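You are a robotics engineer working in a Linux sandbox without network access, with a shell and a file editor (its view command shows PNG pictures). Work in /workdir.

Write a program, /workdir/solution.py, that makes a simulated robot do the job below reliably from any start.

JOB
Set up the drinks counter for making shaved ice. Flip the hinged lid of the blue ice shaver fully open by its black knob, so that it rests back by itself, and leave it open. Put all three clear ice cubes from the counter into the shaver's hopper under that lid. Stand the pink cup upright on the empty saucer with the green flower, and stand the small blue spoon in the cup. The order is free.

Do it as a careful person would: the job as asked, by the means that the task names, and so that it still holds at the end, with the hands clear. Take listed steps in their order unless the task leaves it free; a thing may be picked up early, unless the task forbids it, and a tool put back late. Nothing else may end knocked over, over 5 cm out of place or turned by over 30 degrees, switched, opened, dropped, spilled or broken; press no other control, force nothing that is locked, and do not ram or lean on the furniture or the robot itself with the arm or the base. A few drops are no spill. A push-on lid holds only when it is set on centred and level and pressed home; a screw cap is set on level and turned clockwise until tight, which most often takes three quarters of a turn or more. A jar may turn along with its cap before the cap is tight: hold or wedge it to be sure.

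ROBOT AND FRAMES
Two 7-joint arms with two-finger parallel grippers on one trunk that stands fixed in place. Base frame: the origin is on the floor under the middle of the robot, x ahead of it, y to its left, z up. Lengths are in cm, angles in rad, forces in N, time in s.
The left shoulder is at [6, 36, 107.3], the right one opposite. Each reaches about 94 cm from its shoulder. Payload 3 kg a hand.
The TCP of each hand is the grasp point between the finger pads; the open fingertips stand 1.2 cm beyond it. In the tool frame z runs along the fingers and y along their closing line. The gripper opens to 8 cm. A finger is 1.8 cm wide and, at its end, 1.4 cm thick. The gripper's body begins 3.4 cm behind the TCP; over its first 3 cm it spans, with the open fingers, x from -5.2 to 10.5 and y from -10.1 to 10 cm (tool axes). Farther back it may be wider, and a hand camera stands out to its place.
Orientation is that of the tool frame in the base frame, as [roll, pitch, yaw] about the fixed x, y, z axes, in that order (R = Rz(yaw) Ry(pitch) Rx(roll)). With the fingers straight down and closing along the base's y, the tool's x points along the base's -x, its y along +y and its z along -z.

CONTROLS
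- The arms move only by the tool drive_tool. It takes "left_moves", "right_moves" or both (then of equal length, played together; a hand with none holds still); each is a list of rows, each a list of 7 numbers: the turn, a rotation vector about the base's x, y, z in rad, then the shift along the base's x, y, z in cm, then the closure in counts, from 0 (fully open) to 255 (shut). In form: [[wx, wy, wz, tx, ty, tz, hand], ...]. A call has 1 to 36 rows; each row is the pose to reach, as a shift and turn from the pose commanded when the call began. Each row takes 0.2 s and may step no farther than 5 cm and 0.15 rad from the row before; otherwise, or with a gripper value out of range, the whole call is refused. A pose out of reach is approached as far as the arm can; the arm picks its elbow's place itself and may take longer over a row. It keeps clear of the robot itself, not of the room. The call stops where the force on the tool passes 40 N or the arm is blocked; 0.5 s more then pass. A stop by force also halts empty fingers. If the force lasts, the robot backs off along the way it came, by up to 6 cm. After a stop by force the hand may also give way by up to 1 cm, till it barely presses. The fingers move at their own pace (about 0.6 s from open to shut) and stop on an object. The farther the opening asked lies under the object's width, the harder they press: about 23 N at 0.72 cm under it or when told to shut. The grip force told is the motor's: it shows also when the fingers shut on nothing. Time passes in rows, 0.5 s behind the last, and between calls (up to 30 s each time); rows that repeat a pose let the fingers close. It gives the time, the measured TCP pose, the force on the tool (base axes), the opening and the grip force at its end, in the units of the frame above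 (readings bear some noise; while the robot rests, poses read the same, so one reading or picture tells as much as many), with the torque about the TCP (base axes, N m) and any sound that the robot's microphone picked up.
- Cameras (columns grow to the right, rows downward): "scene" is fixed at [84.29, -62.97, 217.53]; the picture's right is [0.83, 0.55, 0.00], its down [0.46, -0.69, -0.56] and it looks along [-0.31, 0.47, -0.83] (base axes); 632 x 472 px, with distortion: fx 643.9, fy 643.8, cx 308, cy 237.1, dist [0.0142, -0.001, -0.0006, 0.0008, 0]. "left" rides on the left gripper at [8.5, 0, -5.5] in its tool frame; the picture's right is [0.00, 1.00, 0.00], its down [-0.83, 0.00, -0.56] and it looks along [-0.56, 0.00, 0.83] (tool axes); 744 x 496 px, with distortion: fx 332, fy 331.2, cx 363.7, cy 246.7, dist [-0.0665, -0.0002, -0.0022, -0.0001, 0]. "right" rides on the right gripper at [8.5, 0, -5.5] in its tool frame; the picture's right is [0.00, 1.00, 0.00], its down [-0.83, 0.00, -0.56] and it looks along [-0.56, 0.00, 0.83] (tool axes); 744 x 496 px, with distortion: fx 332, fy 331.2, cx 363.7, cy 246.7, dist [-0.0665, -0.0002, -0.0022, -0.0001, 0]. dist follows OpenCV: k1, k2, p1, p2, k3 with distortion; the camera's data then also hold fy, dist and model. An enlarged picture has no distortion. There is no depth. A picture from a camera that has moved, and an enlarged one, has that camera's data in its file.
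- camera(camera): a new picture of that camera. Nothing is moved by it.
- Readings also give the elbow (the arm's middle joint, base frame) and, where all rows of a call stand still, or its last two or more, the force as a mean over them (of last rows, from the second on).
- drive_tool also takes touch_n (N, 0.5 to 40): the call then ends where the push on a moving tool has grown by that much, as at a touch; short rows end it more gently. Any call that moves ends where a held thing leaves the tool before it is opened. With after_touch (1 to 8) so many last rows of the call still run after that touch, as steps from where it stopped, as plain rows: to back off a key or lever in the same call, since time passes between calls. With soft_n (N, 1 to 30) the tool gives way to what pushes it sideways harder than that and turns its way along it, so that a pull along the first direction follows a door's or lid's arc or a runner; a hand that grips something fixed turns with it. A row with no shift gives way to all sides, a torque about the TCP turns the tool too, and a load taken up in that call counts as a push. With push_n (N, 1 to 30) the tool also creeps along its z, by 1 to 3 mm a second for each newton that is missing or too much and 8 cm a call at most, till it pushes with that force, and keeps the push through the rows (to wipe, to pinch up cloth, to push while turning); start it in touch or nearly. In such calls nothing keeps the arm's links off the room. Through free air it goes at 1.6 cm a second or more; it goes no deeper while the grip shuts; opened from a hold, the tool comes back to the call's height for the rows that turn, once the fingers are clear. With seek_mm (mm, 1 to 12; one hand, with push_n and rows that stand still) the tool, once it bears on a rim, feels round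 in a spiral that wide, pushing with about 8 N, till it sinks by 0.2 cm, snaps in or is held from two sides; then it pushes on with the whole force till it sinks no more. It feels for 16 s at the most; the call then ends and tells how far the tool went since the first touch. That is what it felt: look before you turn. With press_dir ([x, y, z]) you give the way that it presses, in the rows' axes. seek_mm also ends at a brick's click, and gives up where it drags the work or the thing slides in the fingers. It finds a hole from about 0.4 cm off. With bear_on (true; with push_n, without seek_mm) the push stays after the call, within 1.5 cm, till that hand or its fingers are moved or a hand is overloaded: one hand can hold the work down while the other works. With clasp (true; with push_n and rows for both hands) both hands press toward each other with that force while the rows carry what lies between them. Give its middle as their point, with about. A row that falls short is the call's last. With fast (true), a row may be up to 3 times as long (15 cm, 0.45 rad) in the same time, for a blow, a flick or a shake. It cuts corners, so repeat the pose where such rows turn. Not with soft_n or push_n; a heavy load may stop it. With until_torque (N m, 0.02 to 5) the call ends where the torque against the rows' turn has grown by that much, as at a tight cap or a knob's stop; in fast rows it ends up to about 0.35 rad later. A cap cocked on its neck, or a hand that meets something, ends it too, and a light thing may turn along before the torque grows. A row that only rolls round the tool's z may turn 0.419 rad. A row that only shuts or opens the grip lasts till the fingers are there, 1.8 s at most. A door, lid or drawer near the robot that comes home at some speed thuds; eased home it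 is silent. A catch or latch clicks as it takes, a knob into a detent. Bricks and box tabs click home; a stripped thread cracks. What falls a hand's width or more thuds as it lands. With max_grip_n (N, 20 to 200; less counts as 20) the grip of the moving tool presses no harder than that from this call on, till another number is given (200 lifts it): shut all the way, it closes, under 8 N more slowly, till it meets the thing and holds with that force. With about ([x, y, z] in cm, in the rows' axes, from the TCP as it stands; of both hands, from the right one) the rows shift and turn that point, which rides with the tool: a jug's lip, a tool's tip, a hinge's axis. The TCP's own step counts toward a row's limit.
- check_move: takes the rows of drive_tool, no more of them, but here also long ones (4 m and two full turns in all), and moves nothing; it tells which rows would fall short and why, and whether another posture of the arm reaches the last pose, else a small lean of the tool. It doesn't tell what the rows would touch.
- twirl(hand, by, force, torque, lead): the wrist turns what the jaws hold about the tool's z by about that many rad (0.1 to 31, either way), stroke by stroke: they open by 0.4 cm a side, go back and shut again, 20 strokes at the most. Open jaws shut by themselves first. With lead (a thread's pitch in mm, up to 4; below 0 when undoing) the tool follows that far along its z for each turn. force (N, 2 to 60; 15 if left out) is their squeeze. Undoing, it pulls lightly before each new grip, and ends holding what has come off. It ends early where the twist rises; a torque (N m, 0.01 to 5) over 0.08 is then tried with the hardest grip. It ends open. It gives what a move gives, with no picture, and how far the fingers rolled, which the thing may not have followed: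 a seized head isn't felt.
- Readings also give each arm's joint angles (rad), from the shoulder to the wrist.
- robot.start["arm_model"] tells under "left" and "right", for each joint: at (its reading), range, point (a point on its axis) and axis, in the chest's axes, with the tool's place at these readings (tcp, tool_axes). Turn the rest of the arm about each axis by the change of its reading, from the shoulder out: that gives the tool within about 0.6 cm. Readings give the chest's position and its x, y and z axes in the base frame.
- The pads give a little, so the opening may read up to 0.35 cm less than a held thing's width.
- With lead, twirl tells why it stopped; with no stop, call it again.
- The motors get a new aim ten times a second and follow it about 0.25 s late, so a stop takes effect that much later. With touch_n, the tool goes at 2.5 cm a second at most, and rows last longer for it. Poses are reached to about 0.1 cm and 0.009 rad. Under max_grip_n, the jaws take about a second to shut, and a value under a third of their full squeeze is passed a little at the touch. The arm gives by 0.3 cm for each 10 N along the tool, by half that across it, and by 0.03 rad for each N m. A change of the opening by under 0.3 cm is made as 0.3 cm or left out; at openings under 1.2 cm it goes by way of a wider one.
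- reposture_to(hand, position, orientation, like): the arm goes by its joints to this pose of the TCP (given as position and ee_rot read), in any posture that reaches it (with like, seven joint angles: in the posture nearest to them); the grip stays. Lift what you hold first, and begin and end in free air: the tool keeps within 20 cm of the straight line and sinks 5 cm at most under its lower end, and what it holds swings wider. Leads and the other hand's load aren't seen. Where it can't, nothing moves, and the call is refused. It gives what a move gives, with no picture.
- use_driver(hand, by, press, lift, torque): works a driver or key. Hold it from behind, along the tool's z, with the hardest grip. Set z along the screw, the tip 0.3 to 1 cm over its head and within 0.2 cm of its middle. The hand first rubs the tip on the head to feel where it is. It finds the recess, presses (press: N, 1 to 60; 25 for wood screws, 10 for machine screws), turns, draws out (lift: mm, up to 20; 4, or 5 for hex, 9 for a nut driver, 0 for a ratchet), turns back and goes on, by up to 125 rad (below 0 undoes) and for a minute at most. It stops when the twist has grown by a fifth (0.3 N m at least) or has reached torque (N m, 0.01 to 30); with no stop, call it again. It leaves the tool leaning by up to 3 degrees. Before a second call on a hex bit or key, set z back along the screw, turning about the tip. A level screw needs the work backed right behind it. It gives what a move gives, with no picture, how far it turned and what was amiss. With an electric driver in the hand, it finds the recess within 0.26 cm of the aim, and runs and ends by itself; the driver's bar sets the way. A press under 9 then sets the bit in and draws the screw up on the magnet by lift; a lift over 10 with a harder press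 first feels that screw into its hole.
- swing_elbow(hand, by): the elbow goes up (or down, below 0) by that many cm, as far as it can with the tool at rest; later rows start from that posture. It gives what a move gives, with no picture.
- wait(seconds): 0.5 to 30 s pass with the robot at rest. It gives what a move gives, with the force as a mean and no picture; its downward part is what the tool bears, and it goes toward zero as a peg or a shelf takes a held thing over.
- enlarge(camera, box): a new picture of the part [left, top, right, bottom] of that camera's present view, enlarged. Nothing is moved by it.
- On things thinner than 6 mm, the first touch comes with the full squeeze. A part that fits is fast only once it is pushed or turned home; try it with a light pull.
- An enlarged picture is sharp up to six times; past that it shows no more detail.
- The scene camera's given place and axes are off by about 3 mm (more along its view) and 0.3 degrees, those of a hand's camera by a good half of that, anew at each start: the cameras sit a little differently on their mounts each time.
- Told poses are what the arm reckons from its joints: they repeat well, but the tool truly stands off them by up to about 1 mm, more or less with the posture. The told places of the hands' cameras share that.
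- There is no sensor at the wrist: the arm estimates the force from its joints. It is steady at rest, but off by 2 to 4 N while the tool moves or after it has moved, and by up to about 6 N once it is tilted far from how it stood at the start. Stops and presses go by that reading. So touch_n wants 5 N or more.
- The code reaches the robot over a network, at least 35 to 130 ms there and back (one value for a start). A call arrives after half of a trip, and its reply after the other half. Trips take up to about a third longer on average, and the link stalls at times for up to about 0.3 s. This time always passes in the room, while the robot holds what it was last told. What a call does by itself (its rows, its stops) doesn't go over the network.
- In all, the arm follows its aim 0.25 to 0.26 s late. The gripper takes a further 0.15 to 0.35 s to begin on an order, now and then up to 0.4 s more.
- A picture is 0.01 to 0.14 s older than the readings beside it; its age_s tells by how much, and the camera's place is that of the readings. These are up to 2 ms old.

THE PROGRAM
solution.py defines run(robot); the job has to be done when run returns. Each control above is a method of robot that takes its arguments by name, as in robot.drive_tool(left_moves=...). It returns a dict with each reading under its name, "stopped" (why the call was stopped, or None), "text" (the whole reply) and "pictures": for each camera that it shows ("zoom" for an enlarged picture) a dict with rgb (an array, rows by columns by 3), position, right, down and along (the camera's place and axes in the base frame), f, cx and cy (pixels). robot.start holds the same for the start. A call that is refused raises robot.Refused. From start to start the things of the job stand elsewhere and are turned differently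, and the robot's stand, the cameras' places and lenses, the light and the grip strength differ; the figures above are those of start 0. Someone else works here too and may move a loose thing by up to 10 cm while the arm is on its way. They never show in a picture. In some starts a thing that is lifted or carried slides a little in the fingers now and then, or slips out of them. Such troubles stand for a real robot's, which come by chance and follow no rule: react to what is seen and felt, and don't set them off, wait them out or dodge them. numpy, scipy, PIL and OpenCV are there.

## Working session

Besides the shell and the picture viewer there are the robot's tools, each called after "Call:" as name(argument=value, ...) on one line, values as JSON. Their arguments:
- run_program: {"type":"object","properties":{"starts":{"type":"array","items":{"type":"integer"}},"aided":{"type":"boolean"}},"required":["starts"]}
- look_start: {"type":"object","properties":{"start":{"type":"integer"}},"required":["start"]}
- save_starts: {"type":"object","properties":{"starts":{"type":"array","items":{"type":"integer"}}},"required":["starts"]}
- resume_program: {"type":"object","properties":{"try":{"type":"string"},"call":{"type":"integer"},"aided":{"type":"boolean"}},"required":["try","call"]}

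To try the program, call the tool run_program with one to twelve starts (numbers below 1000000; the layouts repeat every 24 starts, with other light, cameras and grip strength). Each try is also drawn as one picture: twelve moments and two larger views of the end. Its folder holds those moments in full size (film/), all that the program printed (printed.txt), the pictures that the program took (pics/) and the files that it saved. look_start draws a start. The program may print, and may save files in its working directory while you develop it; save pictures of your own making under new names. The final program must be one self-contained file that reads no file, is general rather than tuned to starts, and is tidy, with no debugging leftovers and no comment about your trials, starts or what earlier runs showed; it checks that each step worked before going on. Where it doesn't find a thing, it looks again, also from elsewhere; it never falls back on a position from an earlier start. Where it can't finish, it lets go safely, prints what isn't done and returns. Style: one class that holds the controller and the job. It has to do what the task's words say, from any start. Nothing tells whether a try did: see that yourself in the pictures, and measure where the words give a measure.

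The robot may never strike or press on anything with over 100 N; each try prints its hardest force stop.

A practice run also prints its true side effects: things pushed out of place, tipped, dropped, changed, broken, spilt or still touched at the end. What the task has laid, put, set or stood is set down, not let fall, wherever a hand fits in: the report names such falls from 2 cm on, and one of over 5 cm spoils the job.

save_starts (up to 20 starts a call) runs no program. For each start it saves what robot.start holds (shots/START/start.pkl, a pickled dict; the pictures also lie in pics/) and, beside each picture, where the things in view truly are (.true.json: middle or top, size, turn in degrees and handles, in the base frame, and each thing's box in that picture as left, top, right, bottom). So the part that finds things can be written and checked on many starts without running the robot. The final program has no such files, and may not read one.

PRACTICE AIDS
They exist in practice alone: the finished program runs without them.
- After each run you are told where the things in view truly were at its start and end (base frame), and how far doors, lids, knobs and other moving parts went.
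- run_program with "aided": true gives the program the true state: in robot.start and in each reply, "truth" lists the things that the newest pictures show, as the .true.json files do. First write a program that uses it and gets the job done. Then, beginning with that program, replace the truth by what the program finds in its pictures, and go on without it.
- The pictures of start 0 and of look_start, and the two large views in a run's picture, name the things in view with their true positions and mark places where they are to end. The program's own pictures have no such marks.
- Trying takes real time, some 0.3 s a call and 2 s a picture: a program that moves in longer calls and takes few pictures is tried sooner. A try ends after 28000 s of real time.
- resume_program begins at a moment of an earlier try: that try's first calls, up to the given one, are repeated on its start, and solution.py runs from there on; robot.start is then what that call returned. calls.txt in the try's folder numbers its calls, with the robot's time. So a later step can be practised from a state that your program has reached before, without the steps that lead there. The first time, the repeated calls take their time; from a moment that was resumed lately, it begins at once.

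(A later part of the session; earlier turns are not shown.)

```bash
cd /workdir && cat -n src/p2_arm.py
```

```text
     1	class ShavedIceSetup:
     2	    """The controller and the job. A step that goes wrong raises RuntimeError and is tried again."""
     3	
     4	    def __init__(self, robot):
     5	        self.robot = robot
     6	        self.reading = robot.start
     7	        self.random = np.random.default_rng(0)
     8	        self.arms = {hand: self.arm_model(hand) for hand in HANDS}
     9	        self.parked = {hand: self.rest_posture(hand) for hand in HANDS}
    10	        self.aim = {hand: self.pose(hand) for hand in HANDS}
    11	        self.opening = dict.fromkeys(HANDS, OPEN)
    12	        self.load = dict.fromkeys(HANDS)
    13	        self.mount = {hand: np.zeros(3) for hand in HANDS}
    14	        self.front = self.end = self.shaver = self.grater = None
    15	        self.grater_merit = LOOKS["grater"]["sure"]
    16	        self.saucer = self.cup = self.spoon = None
    17	        self.lid, self.lid_felt_home = 0.0, False
    18	        self.cubes, self.hopper_spots, self.empty_places = [], [], []
    19	        self.loaded = self.scans = 0
    20	
    21	    # ---------------------------------------------------------------- kinematics
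    22	
    23	    def arm_model(self, hand):
    24	        """The arm's joint points and axes and its tool pose, as they stand with all joints at zero."""
    25	        told = self.robot.start["arm_model"][hand]
    26	        chest = np.array(self.robot.start["chest position"])
    27	        points, axes = np.array(told["point"]) + chest, unit(told["axis"])
    28	        tcp, tool = np.array(told["tcp"]) + chest, np.array(told["tool_axes"]).T
    29	        for joint, angle in enumerate(told["at"]):
    30	            back, pivot = turn(axes[joint], -np.degrees(angle)), points[joint].copy()
    31	            points[joint:], axes[joint:] = (points[joint:] - pivot) @ back.T + pivot, axes[joint:] @ back.T
    32	            tcp, tool = back @ (tcp - pivot) + pivot, back @ tool
    33	        return {"points": points, "axes": axes, "cross": np.array([np.cross(np.eye(3), a) for a in axes]),
    34	                "tcp": tcp, "tool": Rotation.from_matrix(tool).as_matrix(), "limits": np.array(told["range"]).T,
    35	                "balls": points[5] + ARM_BALLS[:, 1:4] * [1, -SIDE[hand], 1]}
    36	
    37	    def links(self, hand, joints):
    38	        """Rotation and shift of each link away from the zero posture, and the tool pose."""
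    39	        arm = self.arms[hand]
    40	        sin, cos = np.sin(joints)[..., None, None], np.cos(joints)[..., None, None]
    41	        own = np.eye(3) + sin * arm["cross"] + (1 - cos) * (arm["cross"] @ arm["cross"])
    42	        rotations, shifts = [np.eye(3)], [np.zeros(3)]
    43	        for joint, point in enumerate(arm["points"]):
    44	            rotations.append(rotations[-1] @ own[..., joint, :, :])
    45	            shifts.append(shifts[-1] + rotations[-2] @ point - rotations[-1] @ point)
    46	        tool = rotations[-1] @ arm["tcp"] + shifts[-1], rotations[-1] @ arm["tool"]
    47	        return np.stack(rotations[1:], -3), np.stack(shifts[1:], -2), tool
    48	
    49	    def solve(self, hand, joints, positions, axes, rounds):
    50	        """Least-motion IK, which is how the arm itself moves. Gives the joints and which of them fit."""
    51	        arm = self.arms[hand]
    52	        for left_to_do in range(rounds, -1, -1):
    53	            rotations, shifts, (tcp, tool) = self.links(hand, joints)
    54	            error = np.concatenate([(positions - tcp) / 50, turn_between(tool, axes)], -1)
    55	            if not left_to_do:
    56	                return joints, np.abs(error).max(-1) < 0.002
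    57	            along, at = apply(rotations, arm["axes"]), apply(rotations, arm["points"]) + shifts
    58	            effect = np.concatenate([np.cross(along, tcp[..., None, :] - at) / 50, along], -1)
    59	            damping = (1e-5 + 0.05 * np.sum(error ** 2, -1))[..., None, None] * np.eye(6)
    60	            step = (effect @ np.linalg.solve(np.swapaxes(effect, -1, -2) @ effect + damping, error[..., None]))[..., 0]
    61	            step /= np.maximum(1, np.abs(step).max(-1, keepdims=True) / 0.5)
    62	            joints = np.clip(joints + step, arm["limits"][0] + 0.08, arm["limits"][1] - 0.08)
    63	
    64	    def seeds(self, hand, positions, axes):
    65	        """Rough postures (n, k, 7), with the elbow in different places, that point at the poses."""
    66	        arm = self.arms[hand]
    67	        way = positions - arm["points"][0]
    68	        joints = np.repeat(SEEDS[None], len(way), 0)
    69	        joints[..., 0] -= SIDE[hand] * np.arctan2(way[:, 1], way[:, 0])[:, None]
    70	        rotations, _, (_, tool) = self.links(hand, joints)
    71	        roll = np.sum(turn_between(tool, axes[:, None]) * (rotations[..., 6, :, :] @ arm["axes"][6]), -1)
    72	        middle = arm["limits"][:, 6].mean()
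    73	        joints[..., 6] = np.clip((roll - middle + np.pi) % (2 * np.pi) - np.pi + middle, *arm["limits"][:, 6])
    74	        return joints
    75	
    76	    def in_reach(self, hand, positions, axes):
    77	        way = positions - WRIST_BACK * axes[..., 2] - self.arms[hand]["points"][0]
    78	        along = np.sum(way * axes[..., 2], -1)
    79	        across = np.sqrt(np.maximum(np.sum(way ** 2, -1) - along ** 2, 0))
    80	        return np.hypot(along, across - WRIST_OFFSET) < WRIST_REACH
    81	
    82	    def forearm(self, hand, joints):
    83	        """Centres of the forearm's balls, and the tool pose."""
    84	        rotations, shifts, tool = self.links(hand, joints)
    85	        link = ARM_BALLS[:, 0].astype(int)
    86	        return apply(rotations[..., link, :, :], self.arms[hand]["balls"]) + shifts[..., link, :], tool
    87	
    88	    def rest_posture(self, hand):
    89	        """The posture in which the arm waits at its side, with its camera overlooking the counter."""
    90	        pose = viewpoint(np.array([24.0, 46.0 * SIDE[hand], 141.0]), np.array([58.0, 0.0, COUNTER + 8]), -UP)
    91	        return self.solve(hand, REST_POSTURE, *pose, 40)[0]
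    92	
    93	    def joints(self, hand):
    94	        return np.array(self.reading[hand + "_joint angles"])
    95	
    96	    def pose(self, hand):
    97	        return (np.array(self.reading[hand + "_position"]),
    98	                Rotation.from_euler("xyz", self.reading[hand + "_ee_rot"]).as_matrix())
    99	
   100	    def width(self, hand):
   101	        return self.reading[hand + "_grip_width"]
   102	
   103	    @staticmethod
   104	    def other(hand):
   105	        return HANDS[1 - HANDS.index(hand)]
   106	
   107	    # ---------------------------------------------------------------- the model of the room
   108	
   109	    def lid_frame(self, angles):
   110	        """The frame in which the lid, opened by these angles, has the coordinates of the shut lid."""
   111	        foot, axes = self.shaver
   112	        swung = axes @ turn(LEFT, angles)
   113	        return foot + axes @ HINGE - swung @ HINGE, swung
   114	
   115	    def lid_plate(self, angle):
   116	        return box([-5.4, -5.5, 26.05], [5.5, 5.5, 26.6], *self.lid_frame(angle))
   117	
   118	    def solids(self, without=(), only=None):
   119	        """Everything that stands on or behind the counter, as far as it is known."""
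   120	        parts = {"wall": [box([(self.front or 20.0) + COUNTER_DEPTH, -150, 0], [200, 150, 250])]}
   121	        if self.shaver is not None:
   122	            wall = box([HOPPER_HALF, -6.2, HOPPER_FLOOR - 1], [6.2, 6.2, 26])
   123	            foot, axes = self.shaver
   124	            parts["shaver"] = [box([-10, -9, 0], [10, 9, 1.5], foot, axes),
   125	                               box([-6.2, -6.2, 15.4], [6.2, 6.2, HOPPER_FLOOR], foot, axes),
   126	                               rod([0, -7.6, 16.5], [0, -7.6, 26.9], 1.0, foot, axes),
   127	                               rod([0, -7.9, 26.5], [0, -16.6, 26.5], 1.6, foot, axes)]
   128	            parts["legs"] = [rod([low[0], y, low[1]], [high[0], y, high[1]], 1.5, foot, axes) for y in (-6, 6)
   129	                             for low, high in (((7, 0), (8.5, 9)), ((8.6, 8), (4.5, 16)))]
   130	            parts["hopper"] = [(foot + a @ wall[0], a, wall[2], False) for a in axes @ turn(UP, np.arange(4) * 90)]
   131	            knob = rod(KNOB - 2 * UP, KNOB + 0.6 * UP, 1.1, *self.lid_frame(self.lid))
   132	            parts["lid"] = [self.lid_plate(self.lid), knob]
   133	        if self.grater is not None:
   134	            parts["grater"] = [rod([0, 0, 0], [0, 0, 3], 7, *self.grater), rod([0, 0, 0], [0, 0, 12], 3, *self.grater),
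   135	                               rod([-11.6, 0, 15.5], [3.2, 0, 15.5], 4.6, *self.grater),
   136	                               box([-7.7, -3.7, 15], [-0.3, 3.7, 25.7], *self.grater),
   137	                               box([3, -1.7, 14], [12.5, 1.7, 24.7], *self.grater)]
   138	        if self.saucer is not None:
   139	            parts["saucer"] = [rod([0, 0, 0], [0, 0, SAUCER_HEIGHT], SAUCER_RADIUS, self.saucer)]
   140	        if self.cup is not None:
   141	            parts["cup"] = [rod([0, 0, 0], [0, 0, CUP_HEIGHT], CUP_RIM, *self.cup)]
   142	        if self.spoon is not None:
   143	            parts["spoon"] = [box([-SPOON_HALF, -0.6, -0.2], [3, 0.6, 0.2], *self.spoon),
   144	                              box([3, -1.4, -0.2], [SPOON_HALF, 1.4, 0.2], *self.spoon)]
   145	        parts["cubes"] = [box(-CUBE_HALF, CUBE_HALF, *cube) for cube in self.cubes]
   146	        return [solid for name, solids in parts.items() if name not in without and (only is None or name in only)
   147	                for solid in solids]
   148	
   149	    def arm_solids(self, hand, joints):
   150	        """Coarse solids round one arm, for the other arm to keep away from."""
   151	        balls, (tcp, tool) = self.forearm(hand, joints)
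   152	        elbow, wrist = balls[:2].mean(0), balls[10]
   153	        past = 5 * unit(wrist - elbow)
   154	        return [rod(self.arms[hand]["points"][0] - 10 * UP, elbow, 11), rod(elbow - 2 * past, wrist + past, 11),
   155	                box([-7, -12, -31], [13, 12, 3], tcp, tool)]
   156	
   157	    def tool_balls(self, hand, width):
   158	        """Balls round the hand and what it holds."""
   159	        load = self.load[hand]
   160	        if load is None:
   161	            return hand_balls(width)
   162	        centres = placed(load["shape"][:, :3], *inverse(load["grasp"]))
   163	        return np.r_[hand_balls(width), np.c_[centres, load["shape"][:, 3]]]
   164	
   165	    # ---------------------------------------------------------------- planning
   166	
   167	    def choose(self, hands, path, cost, balls, solids, margin=0.35, floor=COUNTER + 0.3, lid=None, from_here=False):
   168	        """Picks the best of a batch of strokes (n, m waypoints), with the arm and the posture for it.
   169	
   170	        The balls ride on the tool and keep the margin from the solids. With lid, the angles (n, m)
   171	        at which the lid stands on the way, they also keep out of the moving lid.
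   172	        """
   173	        positions, axes = path
   174	        best = None
   175	        for hand in hands:
   176	            around = solids + self.arm_solids(self.other(hand), self.parked[self.other(hand)])
   177	            queue = [i for i in np.argsort(cost) if self.in_reach(hand, positions[i], axes[i]).all()]
   178	            ready, rounds_left = [], 3
   179	            while queue and rounds_left and (best is None or cost[queue[0]] < best["cost"]):
   180	                batch, queue = np.array(queue[:60]), queue[60:]
   181	                points = placed(balls[:, :3], positions[batch], axes[batch])[:, int(from_here):]
   182	                room = gaps(points, balls[:, 3], around).min(1) - margin
   183	                fits = (room > 0) & ((points[..., 2] - balls[:, 3]).min((1, 2)) > floor)
   184	                if lid is not None:
   185	                    origins, frames = self.lid_frame(lid[batch])
   186	                    as_shut = placed((points - origins[..., None, :]) @ frames, *self.shaver)
   187	                    fits &= gaps(as_shut, balls[:, 3], [self.lid_plate(0.0)]).min(1) > -0.02
   188	                ready += zip(batch[fits], cost[batch[fits]] + 1.5 * np.exp(-room[fits] / 0.7))
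   189	                if len(ready) >= 40 or not queue or (best and cost[queue[0]] >= best["cost"]):
   190	                    plan = self.best_posture(hand, path, ready, around, from_here) if ready else None
   191	                    if plan and (best is None or plan["cost"] < best["cost"]):
   192	                        best = plan
   193	                    ready, rounds_left = [], rounds_left - (best is not None)
   194	        return best
   195	
   196	    def best_posture(self, hand, path, candidates, solids, from_here):
   197	        """Follows the candidate strokes (index, cost) with the whole arm; gives the cheapest as a plan."""
   198	        index, cost = (np.array(column) for column in zip(*candidates))
   199	        now, limits = self.joints(hand), self.arms[hand]["limits"]
   200	        joints = np.tile(now, (len(index), 1, 1))
   201	        if not from_here:
   202	            joints = np.concatenate([joints, self.seeds(hand, path[0][index, 0], path[1][index, 0])], 1)
   203	        index, cost = np.repeat(index, joints.shape[1]), np.repeat(cost, joints.shape[1])
   204	        trail = joints.reshape(-1, 1, 7)
   205	        for step in range(path[0].shape[1]):
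   206	            joints, fits = self.solve(hand, trail[:, -1], path[0][index, step], path[1][index, step], 4 if step else 22)
   207	            fits &= joints[:, 3] > 0.62
   208	            if step:
   209	                fits &= np.abs(joints - trail[:, -1]).max(1) < 0.45
   210	            trail, index, cost = np.concatenate([trail, joints[:, None]], 1)[fits], index[fits], cost[fits]
   211	            if not len(index):
   212	                return None
   213	        trail = trail[:, 1:]
   214	        room = gaps(self.forearm(hand, trail)[0], ARM_BALLS[:, 4], solids + [COUNTER_SOLID])
   215	        room = room[:, int(from_here):].min(1) - 0.8
   216	        slack = np.minimum(trail - limits[0], limits[1] - trail).min((1, 2))
   217	        effort = 0.25 * np.abs(trail[:, 0] - now).max(1) + 0.1 * np.abs(np.diff(trail, axis=1)).max(2, initial=0).sum(1)
   218	        twisted = 0.15 * np.abs(trail[:, 0, [2, 4]]).sum(1)
   219	        cost = cost + 2 * np.exp(-room / 1.5) + 2 * np.exp(-slack / 0.15) + effort + twisted
   220	        if not np.any(room > 0):
   221	            return None
   222	        pick = np.argmin(np.where(room > 0, cost, np.inf))
   223	        return {"hand": hand, "index": index[pick], "cost": cost[pick], "joints": trail[pick],
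   224	                "positions": path[0][index[pick]], "axes": path[1][index[pick]]}
   225	
   226	    def route(self, hand, goal):
   227	        """Postures that lead to the goal through free air, with straight lines of the joints between."""
   228	        start, limits = self.joints(hand), self.arms[hand]["limits"]
   229	        balls = self.tool_balls(hand, self.width(hand))
   230	        radii = np.r_[balls[:, 3], ARM_BALLS[:, 4]]
   231	        solids = self.solids() + self.arm_solids(self.other(hand), self.joints(self.other(hand))) + [COUNTER_SOLID]
   232	
   233	        def room(joints):
   234	            forearm, tool = self.forearm(hand, joints)
   235	            return gaps(np.concatenate([placed(balls[:, :3], *tool), forearm], -2), radii, solids)
   236	
   237	        def passable(first, last):
   238	            count = int(np.abs(last - first).max() / 0.03) + 3
   239	            line = np.linspace(first, last, count)
   240	            tcp = self.links(hand, line)[2][0]
   241	            wanted = np.minimum(2.5, np.minimum(ends[0] + 4 * np.abs(line - start).max(1),
   242	                                                ends[1] + 4 * np.abs(line - goal).max(1)) - 0.25)
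   243	            return (np.linalg.norm(tcp - np.linspace(tcp[0], tcp[-1], count), axis=1).max() < 17
   244	                    and tcp[:, 2].min() > min(tcp[0, 2], tcp[-1, 2]) - 4
   245	                    and (self.load[hand] is None or self.over_counter(tcp, 1.0).all()
   246	                         or not self.over_counter(tcp[[0, -1]], 3.0).all())
   247	                    and np.all(room(line[::5]) > wanted[::5]) and np.all(room(line) > wanted))
   248	
   249	        def extended(ways, via):
   250	            nearest = sorted(ways[1:], key=lambda way: np.linalg.norm(way[-1] - via) + 0.3 * len(way))[:3]
   251	            return next((way + [via] for way in ways[:1] + nearest if passable(way[-1], via)), None)
   252	
   253	        ends = room(np.array([start, goal]))
   254	        if passable(start, goal):
   255	            return [goal]
   256	        from_start, from_goal = [[start]], [[goal]]
   257	        for attempt, spread in enumerate((0.12, 0.2, 0.3, 0.45, 0.6) * 2):
   258	            if attempt == 2:
   259	                for ways in (from_start, from_goal):
   260	                    ways += [ways[0] + [via] for via in self.drawn_back(hand, ways[0][0]) if passable(ways[0][0], via)]
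   261	            vias = self.random.normal(start + self.random.uniform(0, 1, (120, 1)) * (goal - start), spread)
   262	            vias = np.clip(vias, limits[0] + 0.15, limits[1] - 0.15)
   263	            vias = vias[(room(vias) > 3) & (vias[:, 3] > 0.7) & (vias[:, 3] < 2.75)]
   264	            detour = np.linalg.norm(vias - start, axis=1) + np.linalg.norm(vias - goal, axis=1)
   265	            for via in vias[np.argsort(detour)][:40]:
   266	                before, after = extended(from_start, via), extended(from_goal, via)
   267	                if before and after:
   268	                    return before[1:] + after[-2::-1]
   269	                from_start += [before] if before else []
   270	                from_goal += [after] if after else []
   271	        raise RuntimeError("no free way for the %s arm" % hand)
   272	
   273	    def drawn_back(self, hand, joints):
   274	        """Postures like the given one, with the tool nearer to the robot or higher."""
   275	        position, axes = self.links(hand, joints)[2]
   276	        shifts = combinations([-22, -11, 0], [-8, 0, 8], [2, 10, 20]).T
   277	        joints, fits = self.solve(hand, np.tile(joints, (len(shifts), 1)), position + shifts, axes, 8)
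   278	        return joints[fits & (joints[:, 3] > 0.7)]
   279	
   280	    def over_counter(self, points, margin):
   281	        return ((points[..., 0] > self.front + margin) & (points[..., 0] < self.front + COUNTER_DEPTH - margin)
   282	                & (points[..., 1] > self.end + margin))
   283	
   284	    # ---------------------------------------------------------------- moving
   285	
   286	    def settle(self, hand, reply, position, axes):
   287	        """Takes in the reply to a move; tells whether the tool got to where it was sent, as near as its load allows."""
   288	        self.reading = reply
   289	        at, turned = self.pose(hand)
   290	        give = 1 + np.linalg.norm(reply[hand + "_contact_force"]) / 20
   291	        arrived = (not reply["stopped"] and np.linalg.norm(at - position) < 0.6 * give
   292	                   and np.linalg.norm(turn_between(turned, axes)) < 0.05 * give)
   293	        self.aim[hand] = (position, axes) if arrived else (at, turned)
   294	        return arrived
   295	
   296	    def glide(self, hand, positions, axes, pace=3.0, **options):
   297	        """Drives the tool through the waypoints, by at most pace cm a row. Tells whether it got through."""
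   298	        keys = [self.aim[hand]] + list(zip(np.reshape(positions, (-1, 3)), np.reshape(axes, (-1, 3, 3))))
   299	        lengths = [max(np.linalg.norm(p1 - p0) / pace, np.linalg.norm(turn_between(r0, r1)) / min(0.14, 0.05 * pace))
   300	                   for (p0, r0), (p1, r1) in zip(keys, keys[1:])]
   301	        positions, axes = stroke(keys, [max(1, int(np.ceil(length - 0.02))) for length in lengths])
   302	        closure = round(255 * (1 - self.opening[hand] / OPEN))
   303	        for first in range(1, len(positions), 36):
   304	            part, (at, turned) = slice(first, first + 36), self.aim[hand]
   305	            rows = np.c_[turn_between(turned, axes[part]), positions[part] - at]
   306	            reply = self.robot.drive_tool(**{hand + "_moves": [row + [closure] for row in rows.tolist()]}, **options)
   307	            if not self.settle(hand, reply, positions[part][-1], axes[part][-1]):
   308	                return False
   309	        return True
   310	
   311	    def move(self, hand, positions, axes, pace=3.0, **options):
   312	        if not self.glide(hand, positions, axes, pace, **options):
   313	            raise RuntimeError("the %s hand was held up (%s)" % (hand, self.reading["stopped"] or "it fell short"))
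   314	
   315	    def grip(self, hand, opening):
   316	        """Sends the fingers to this opening and gives the width at which they stop."""
   317	        if opening != self.opening[hand]:
   318	            self.opening[hand] = opening
   319	            self.glide(hand, *self.aim[hand])
   320	        return self.width(hand)
   321	
   322	    def hop(self, hand, joints, splits=2):
   323	        """Moves the joints straight to a posture; in halves, or by rows, where the arm refuses that."""
   324	        position, axes = self.links(hand, joints)[2]
   325	        try:
   326	            reply = self.robot.reposture_to(hand=hand, position=position.tolist(), like=joints.tolist(),
   327	                                            orientation=Rotation.from_matrix(axes).as_euler("xyz").tolist())
   328	        except self.robot.Refused:
   329	            if not splits:
   330	                return self.move(hand, *self.links(hand, np.linspace(self.joints(hand), joints, 4)[1:])[2])
   331	            self.hop(hand, (self.joints(hand) + joints) / 2, splits - 1)
   332	            return self.hop(hand, joints, splits - 1)
   333	        if not self.settle(hand, reply, position, axes):
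   334	            raise RuntimeError("the %s arm was held up (%s)" % (hand, reply["stopped"] or "it fell short"))
   335	
   336	    def travel(self, hand, goal):
   337	        """Takes the arm through free air into a posture."""
   338	        if np.abs(goal - self.joints(hand)).max() > 0.04:
   339	            for joints in self.route(hand, goal):
   340	                self.hop(hand, joints)
   341	
   342	    def park(self, hand):
   343	        self.travel(hand, self.parked[hand])
   344	
   345	    def begin(self, plan, opening=None):
   346	        """Parks the other arm and brings this one to the first pose of its plan."""
   347	        if plan is None:
   348	            raise RuntimeError("no clear motion was found")
   349	        hand = plan["hand"]
   350	        if opening is not None and self.load[hand] is not None:
   351	            raise RuntimeError("the %s hand is not free" % hand)
   352	        self.park(self.other(hand))
   353	        if opening is not None:
   354	            self.grip(hand, opening)
   355	        if np.abs(plan["joints"][0] - self.joints(hand)).max() < 0.06:
   356	            self.move(hand, plan["positions"][0], plan["axes"][0])
   357	        else:
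   358	            self.travel(hand, plan["joints"][0])
   359	        return hand, plan["positions"], plan["axes"]
   360	
   361	    def back_off(self, hand):
   362	        """Draws the tool out of a tight place by the shortest way that gains room."""
   363	        at, axes = self.aim[hand] = self.pose(hand)
   364	        balls = self.tool_balls(hand, self.width(hand))
   365	        solids = self.solids() + [COUNTER_SOLID]
   366	        ways = np.r_[[-axes[:, 2], UP], unit(self.random.normal(size=(80, 3)) - axes[:, 2] + 0.5 * UP)]
   367	        positions, turns = stroke([(at, axes), (at + 7 * ways, axes)], [7])
   368	        room = gaps(placed(balls[:, :3], positions, turns), balls[:, 3], solids)
   369	        if room[0, 0] > 2:
   370	            return
   371	        merit = np.minimum(room, 2.5).mean(1) + 3 * np.minimum(room.min(1) - room[:, 0], 0) + 0.3 * ways @ ways[0]
   372	        best = np.argmax(np.where(self.in_reach(hand, positions, turns)[:, 1:].all(1), merit, -np.inf))
   373	        self.glide(hand, positions[best, -1], axes, 1.5)
   374	
```

```bash
cd /workdir && cat -n src/p3_look.py; cat src/aided.py
```

```text
     1	    # ---------------------------------------------------------------- looking
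     2	
     3	    def shoot(self, camera, around=None, radius=None):
     4	        """A list with one new view. Given a point and a radius, it is enlarged, or left out if that is out of sight."""
     5	        if around is None:
     6	            return [self.as_view(self.robot.camera(camera=camera)["pictures"][camera], camera)]
     7	        lens = dict(self.robot.start["pictures"][camera])
     8	        lens["position"], axes = compose(self.pose(camera), (CAMERA_AT, CAMERA_AXES))
     9	        lens["right"], lens["down"], lens["along"] = axes.T
    10	        middle, depth = project(lens, around)
    11	        size = np.array(lens["rgb"].shape[1::-1])
    12	        if depth < 5 or np.any(middle < 0) or np.any(middle > size):
    13	            return []
    14	        half = size / 2 * np.clip(lens["f"] * radius / depth / (size[1] / 2), 1 / 6, 0.95)
    15	        middle = np.clip(middle, half, size - 1 - half)
    16	        corners = [int(value) for value in np.r_[middle - half, middle + half]]
    17	        return [self.as_view(self.robot.enlarge(camera=camera, box=corners)["pictures"]["zoom"], camera)]
    18	
    19	    def shoot_with_both(self, hand, around, radius):
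    20	        """The view from this hand, and an enlarged one of a point from the other."""
    21	        return self.shoot(hand) + self.shoot(self.other(hand), around, radius)
    22	
    23	    def view_from(self, target, distance, bearings, elevations):
    24	        """Brings a hand's camera to where it has a free sight of the target. Gives the hand."""
    25	        bearing, elevation, top, spin = combinations(bearings, elevations, [-1, 1], [0, -45, 45])
    26	        outward = apply(turn(UP, bearing) @ turn(LEFT, elevation), -AHEAD)
    27	        picture_top = apply(turn(outward, spin), top[:, None] * apply(turn(UP, bearing) @ turn(LEFT, elevation), UP))
    28	        position, axes = viewpoint(target + distance * outward, target, picture_top)
    29	        sight = target + np.linspace(8, distance, 12)[:, None] * outward[:, None]
    30	        cost = np.abs(elevation - elevations[0]) / 20 + np.abs(bearing - bearings[0]) / 60 + np.abs(spin) / 90
    31	        cost += 5 * np.maximum(2.5 - gaps(sight, 0.0, self.solids(without=["hopper", "cubes"])), 0)
    32	        plan = self.choose(HANDS, (position[:, None], axes[:, None]), cost, hand_balls(OPEN), self.solids(), margin=2.5)
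    33	        return self.begin(plan)[0]
    34	
    35	    def scan(self):
    36	        """Views of the whole counter from above. Each scan but the first takes them from other places."""
    37	        views = []
    38	        for hand, ahead in (("right", 37), ("right", 58), ("left", 58), ("left", 37)):
    39	            aside = self.random.uniform(-1, 1, 3) * [4, 8, 1] * min(self.scans, 1)
    40	            wanted = np.array([ahead, 17 * SIDE[hand], 141]) + aside
    41	            back, up = combinations([0, 4, 8], [0, 4, 8])
    42	            eyes = wanted - back[:, None] * AHEAD + up[:, None] * UP
    43	            position, axes = viewpoint(eyes, np.r_[wanted[:2], COUNTER], AHEAD)
    44	            self.begin(self.choose([hand], (position[:, None], axes[:, None]), (back + up) / 4, hand_balls(OPEN),
    45	                                   self.solids(), margin=2.5))
    46	            views += self.shoot(hand)
    47	        self.scans += 1
    48	        return views
    49	
    50	    def first_survey(self):
    51	        """Finds the machines in the pictures that the robot starts with, before the arms go near them."""
    52	        for hand in HANDS:
    53	            self.check_mount(hand, self.as_view(self.robot.start["pictures"][hand], hand))
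    54	        self.find_machines([self.as_view(picture, camera) for camera, picture in self.robot.start["pictures"].items()])
    55	
    56	    def survey(self):
    57	        """Looks over the whole counter and finds everything anew."""
    58	        views = self.scan()
    59	        self.find_machines(views + self.shoot("scene"))
    60	        if self.shaver is None:
    61	            raise RuntimeError("the shaver was not found")
    62	        self.find_counter(views)
    63	        self.find_tableware(views)
    64	        if not self.spoon_is_in_cup():
    65	            self.spoon = self.find_lying_spoon(views)
    66	        missing = max(CUBES - self.loaded, 0)
    67	        found = self.find_cubes(views)
    68	        if len(found) < missing:
    69	            found = distinct(found + self.find_cubes(views, highest=FOOT_HEIGHT) + self.comb_for_cubes())
    70	        self.cubes = [frame for rank, (frame, merit) in enumerate(found) if rank < missing or merit > CLEARLY_A_CUBE]
    71	
    72	    def comb_for_cubes(self):
    73	        """Searches the counter piece by piece in enlarged pictures, which are exposed anew and so get past glare."""
    74	        found = []
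    75	        for x, y in combinations(self.front + np.arange(7, 52, 14), np.arange(self.end + 10, 45, 20)).T:
    76	            place = np.array([x, y, COUNTER])
    77	            views = self.shoot("left", place, 10) + self.shoot("right", place, 10)
    78	            found += self.find_cubes(views, place, highest=FOOT_HEIGHT) if views else []
    79	        return found
    80	
    81	    def inspect_shaver(self):
    82	        top = self.shaver[0] + HINGE[2] * UP
    83	        views = self.shoot_with_both(self.view_from(top, 30, [35, 15, 55, -35, -15], [40, 30, 55]), top, 16)
    84	        self.refit_shaver(views)
    85	        self.find_lid(views)
    86	
    87	    def inspect_cup(self):
    88	        """Looks closely at the cup, the saucer under it and the spoon in it."""
    89	        place = self.cup[0]
    90	        views = self.shoot(self.view_from(place + 5 * UP, 24, [0, -40, 40, -80, 80], [70, 60, 50]))
    91	        self.find_tableware(views, place)
    92	        if self.spoon is None or not self.spoon_lies_flat():
    93	            self.spoon = self.cup and self.find_leaning_spoon(views)
    94	
    95	    def final_look(self):
    96	        """Checks all parts of the job once more."""
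    97	        self.inspect_shaver()
    98	        self.survey()
    99	        if self.cup is not None:
   100	            self.inspect_cup()
   101	
   102	    def follow_shaver(self, hand, positions, axes):
   103	        """Looks at the shaver from where the hand is, and gives a stroke that is fitted to what it shows."""
   104	        planned_for = self.shaver
   105	        self.refit_shaver(self.shoot_with_both(hand, planned_for[0] + HINGE[2] * UP, 16))
   106	        if np.linalg.norm(self.shaver[0] - planned_for[0]) > 1:
   107	            raise RuntimeError("the shaver is not where it was seen")
   108	        return compose(self.shaver, compose(inverse(planned_for), (positions, axes)))
   109	
   110	    def look_again(self, hand, name, frame):
   111	        """Finds the thing that the hand hovers over. Gives how far it is from the frame in which it was expected.
   112	
   113	        Glare may hide it from this hand. Then enlarged pictures from both hands are tried, and if the
   114	        survey that follows a miss shows the thing in the same place again, the fingers go by that.
   115	        """
   116	        self.cubes = [cube for cube in self.cubes if cube is not frame]
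   117	        find = {"cube": self.find_cube_again, "spoon": self.find_lying_spoon,
   118	                "cup": lambda views, expected: self.find_cup(views, expected[0])}[name]
   119	        radius = 5 if name == "cube" else 10
   120	        seen = (find(self.shoot(hand), frame) or find(self.shoot(hand, frame[0], radius), frame)
   121	                or find(self.shoot(self.other(hand), frame[0], 2 * radius), frame))
   122	        if seen is None and not self.misses_at(frame[0]):
   123	            self.empty_places.append(frame[0])
   124	            raise RuntimeError("the %s is not where it was seen" % name)
   125	        if name == "cube":
   126	            self.cubes.insert(0, seen or frame)
   127	        else:
   128	            setattr(self, name, seen or frame)
   129	        return np.linalg.norm(seen[0] - frame[0]) if seen else 0.0
   130	
   131	    def look_at_cup_and_saucer(self, hand):
   132	        """Finds how the cup hangs in the fingers, and the saucer under it."""
   133	        views = self.shoot_with_both(hand, self.saucer + 5 * UP, 14)
   134	        self.find_load(views, hand)
   135	        saucer = self.find_saucer(views, self.held_frame(hand), self.saucer)
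   136	        if saucer is None:
   137	            raise RuntimeError("the saucer is not where it was seen")
   138	        self.saucer = saucer
   139	
   140	    def look_at_spoon_and_cup(self, hand):
   141	        """Finds how the spoon hangs in the fingers, and the cup under it. Gives how far either is off."""
   142	        place = self.cup[0]
   143	        views = self.shoot_with_both(hand, self.held_frame(hand)[0] - 4 * UP, 14)
   144	        strayed = self.find_load(views, hand)
   145	        self.cup = self.find_cup(views, place) or self.cup
   146	        moved = np.linalg.norm(self.cup[0] - place)
   147	        if moved > 1:
   148	            self.find_tableware(views, place)
   149	        if not self.cup_is_set():
   150	            raise RuntimeError("the cup is no longer on the saucer")
   151	        return max(strayed, moved)
   152	


import pickle, time, builtins, inspect
def print(*a):
    with open('log.txt','a') as f: builtins.print(*a,file=f)
    if str(a[0]).startswith(('NOT','Setb')): builtins.print(*a)
def f1(x,n=1): return str(np.round(np.array(x,float),n).tolist()).replace(' ','')
class Tap:
    def __init__(s,r): s.r=r; s.truth=r.start.get('truth',[]); s.T={}; s.take(r.start)
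    def take(s,rep):
        s.truth=rep.get('truth',[]) or []
        for t in s.truth:
            if 'centre' not in t: continue
            if t['name']=='ice cube': s.T.setdefault('cubes',[]); s.T['cubes']=[k for k in s.T['cubes'] if np.linalg.norm(np.subtract(k['centre'],t['centre']))>1.5]+[t]
            elif t['name']!='talavera saucer' or t['centre'][1]<40: s.T[t['name']]=t
        return rep
    def camera(s,**k): return s.take(s.r.camera(**k))
    def enlarge(s,**k): return s.take(s.r.enlarge(**k))
    def __getattr__(s,n): return getattr(s.r,n)
class Logged(ShavedIceSetup):
    """dev only: logs, never uses the truth"""
    n=0
    def as_view(self,picture,camera):
        v=super().as_view(picture,camera); names=[f.function for f in inspect.stack(0)[1:9]]
        tag=[x for x in names if x not in('shoot','shoot_with_both','<listcomp>','wrapped')][0]
        if tag!='first_survey':
            self.n+=1
            pickle.dump(dict(view={k:(x if k!='rgb' else cv2.imencode('.png',x)[1]) for k,x in picture.items()},truth=self.robot.truth,tag=tag,camera=camera,joints={h:self.joints(h) for h in HANDS},poses={h:self.pose(h) for h in HANDS},widths={h:self.width(h) for h in HANDS},load=dict(self.load),t=self.reading['t'],mount=self.mount,
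                state={k:getattr(self,k) for k in('front','end','shaver','grater','saucer','cup','spoon','lid','cubes','loaded','empty_places')}),open('shot%03d_%s_%s.pkl'%(self.n,tag,camera),'wb'))
        return v
    def fit(self,views,name,*a,**k):
        f,m=super().fit(views,name,*a,**k); self.merits=getattr(self,'merits',{}); self.merits.setdefault(name.replace('lying ','').split()[0],[]).append(m); return f,m
    def report(self,what,t0):
        T=self.robot.T; o='  %s t=%.0f cpu=%.1f'%(what,self.reading['t'],time.process_time()-t0); M=getattr(self,'merits',{}); self.merits={}
        def e(name,est,true):
            if name not in M: return ''
            return ' | %s %s m%s'%(name,'NONE' if est is None else f1(est) if true is None else 'e'+f1(np.array(est)-true),f1(sorted(M[name])[::-1][:2],2))
        g=lambda n,k='centre',d=0: np.array(T[n][k])-d if n in T else None
        o+=e('shaver',self.shaver and self.shaver[0],g('ice shaver lid','pivot',HINGE))+e('grater',self.grater and self.grater[0],g('ice shaver lid','pivot',HINGE-[4,38,0]))
        if what=='inspect_shaver': o+=' lid %.1f/%s'%(self.lid,T.get('ice shaver lid',{}).get('now'))
        H={l['name']:self.held_frame(h) for h,l in self.load.items() if l}; cup=H.get('cup',self.cup); spoon=H.get('spoon',self.spoon)
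        o+=e('cup',cup and cup[0]+3.3*cup[1][:,2],g('sundae cup'))+e('saucer',self.saucer,g('talavera saucer',d=UP))+e('spoon',spoon and spoon[0],g('enamel spoon'))
        if 'cube' in M:
            o+=' | cubes'
            for c in self.cubes: o+=' '+(f1(min((c[0]-k['centre'] for k in T['cubes']),key=np.linalg.norm)) if T.get('cubes') else f1(c[0]))
            o+=' m'+f1(sorted(M['cube'])[::-1][:7],2)
        if what=='survey': o+=' front %s end %s'%(self.front,self.end and round(self.end-self.shaver[0][1],1))
        print(o)
    def choose(self,*a,**k):
        t=time.process_time(); p=super().choose(*a,**k)
        if time.process_time()-t>6.0 or (p is None and inspect.stack(0)[1][3] not in('plan_spoon_grasp','plan_release','plan_cube_grasp','plan_stand')): print('   choose',inspect.stack(0)[1][3],a[0],len(a[2]),'%.1fs'%(time.process_time()-t),p and (p['hand'],round(float(p['cost']),2)))
        return p
    def plan_swing(self):
        p=super().plan_swing(); print('  swing to',p and round(p['last'])); return p
    def plan_release(self,*a):
        p=super().plan_release(*a); a[2]>4.2 and print('  release',a[0],p and p['fall']); return p
    def check_hold(self,hand):
        w=self.width(hand); l=self.load[hand]
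        if not l: return
        if abs(w-l.get('w',9))>0.08: print('   width',l['name'],w,self.reading['t'])
        l['w']=w; super().check_hold(hand)
    def let_go(self,hand,opening):
        print('   let go',self.load[hand]['name'],f1(self.held_frame(hand)[0]),round(opening,2),self.reading['t']); return super().let_go(hand,opening)
    def attempt(self,step):
        print('STEP',step.__name__,self.reading['t']); return super().attempt(step)
    def settle(self,hand,reply,position,axes):
        ok=super().settle(hand,reply,position,axes)
        extra=[l for l in reply['text'].split('\n') if l.startswith('heard')]
        if extra or not ok: print('   settle',reply['t'],hand,'touch' if 'as much as was asked' in str(reply['stopped']) else str(reply['stopped'])[:90],f1(position),f1(reply[hand+'_position']),f1(reply[hand+'_contact_force']),reply[hand+'_grip_width'],extra)
        return ok
def _wrap(name):
    def wrapped(self,*a,**k):
        t=time.process_time()
        try: return getattr(ShavedIceSetup,name)(self,*a,**k)
        finally: self.report(name,t)
    wrapped.__name__=name; setattr(Logged,name,wrapped)
for _n in('first_survey','survey','inspect_shaver','inspect_cup','follow_shaver','look_again','look_at_cup_and_saucer','look_at_spoon_and_cup'): _wrap(_n)
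def _comb(self):
    t=time.process_time(); F=ShavedIceSetup.comb_for_cubes(self); print('  comb %.1f'%(time.process_time()-t),[(f1(f[0]),round(float(m),2)) for f,m in sorted(F,key=lambda p:-p[1])]); return F
Logged.comb_for_cubes=_comb
def run(robot):
    Logged(Tap(robot)).run()
```

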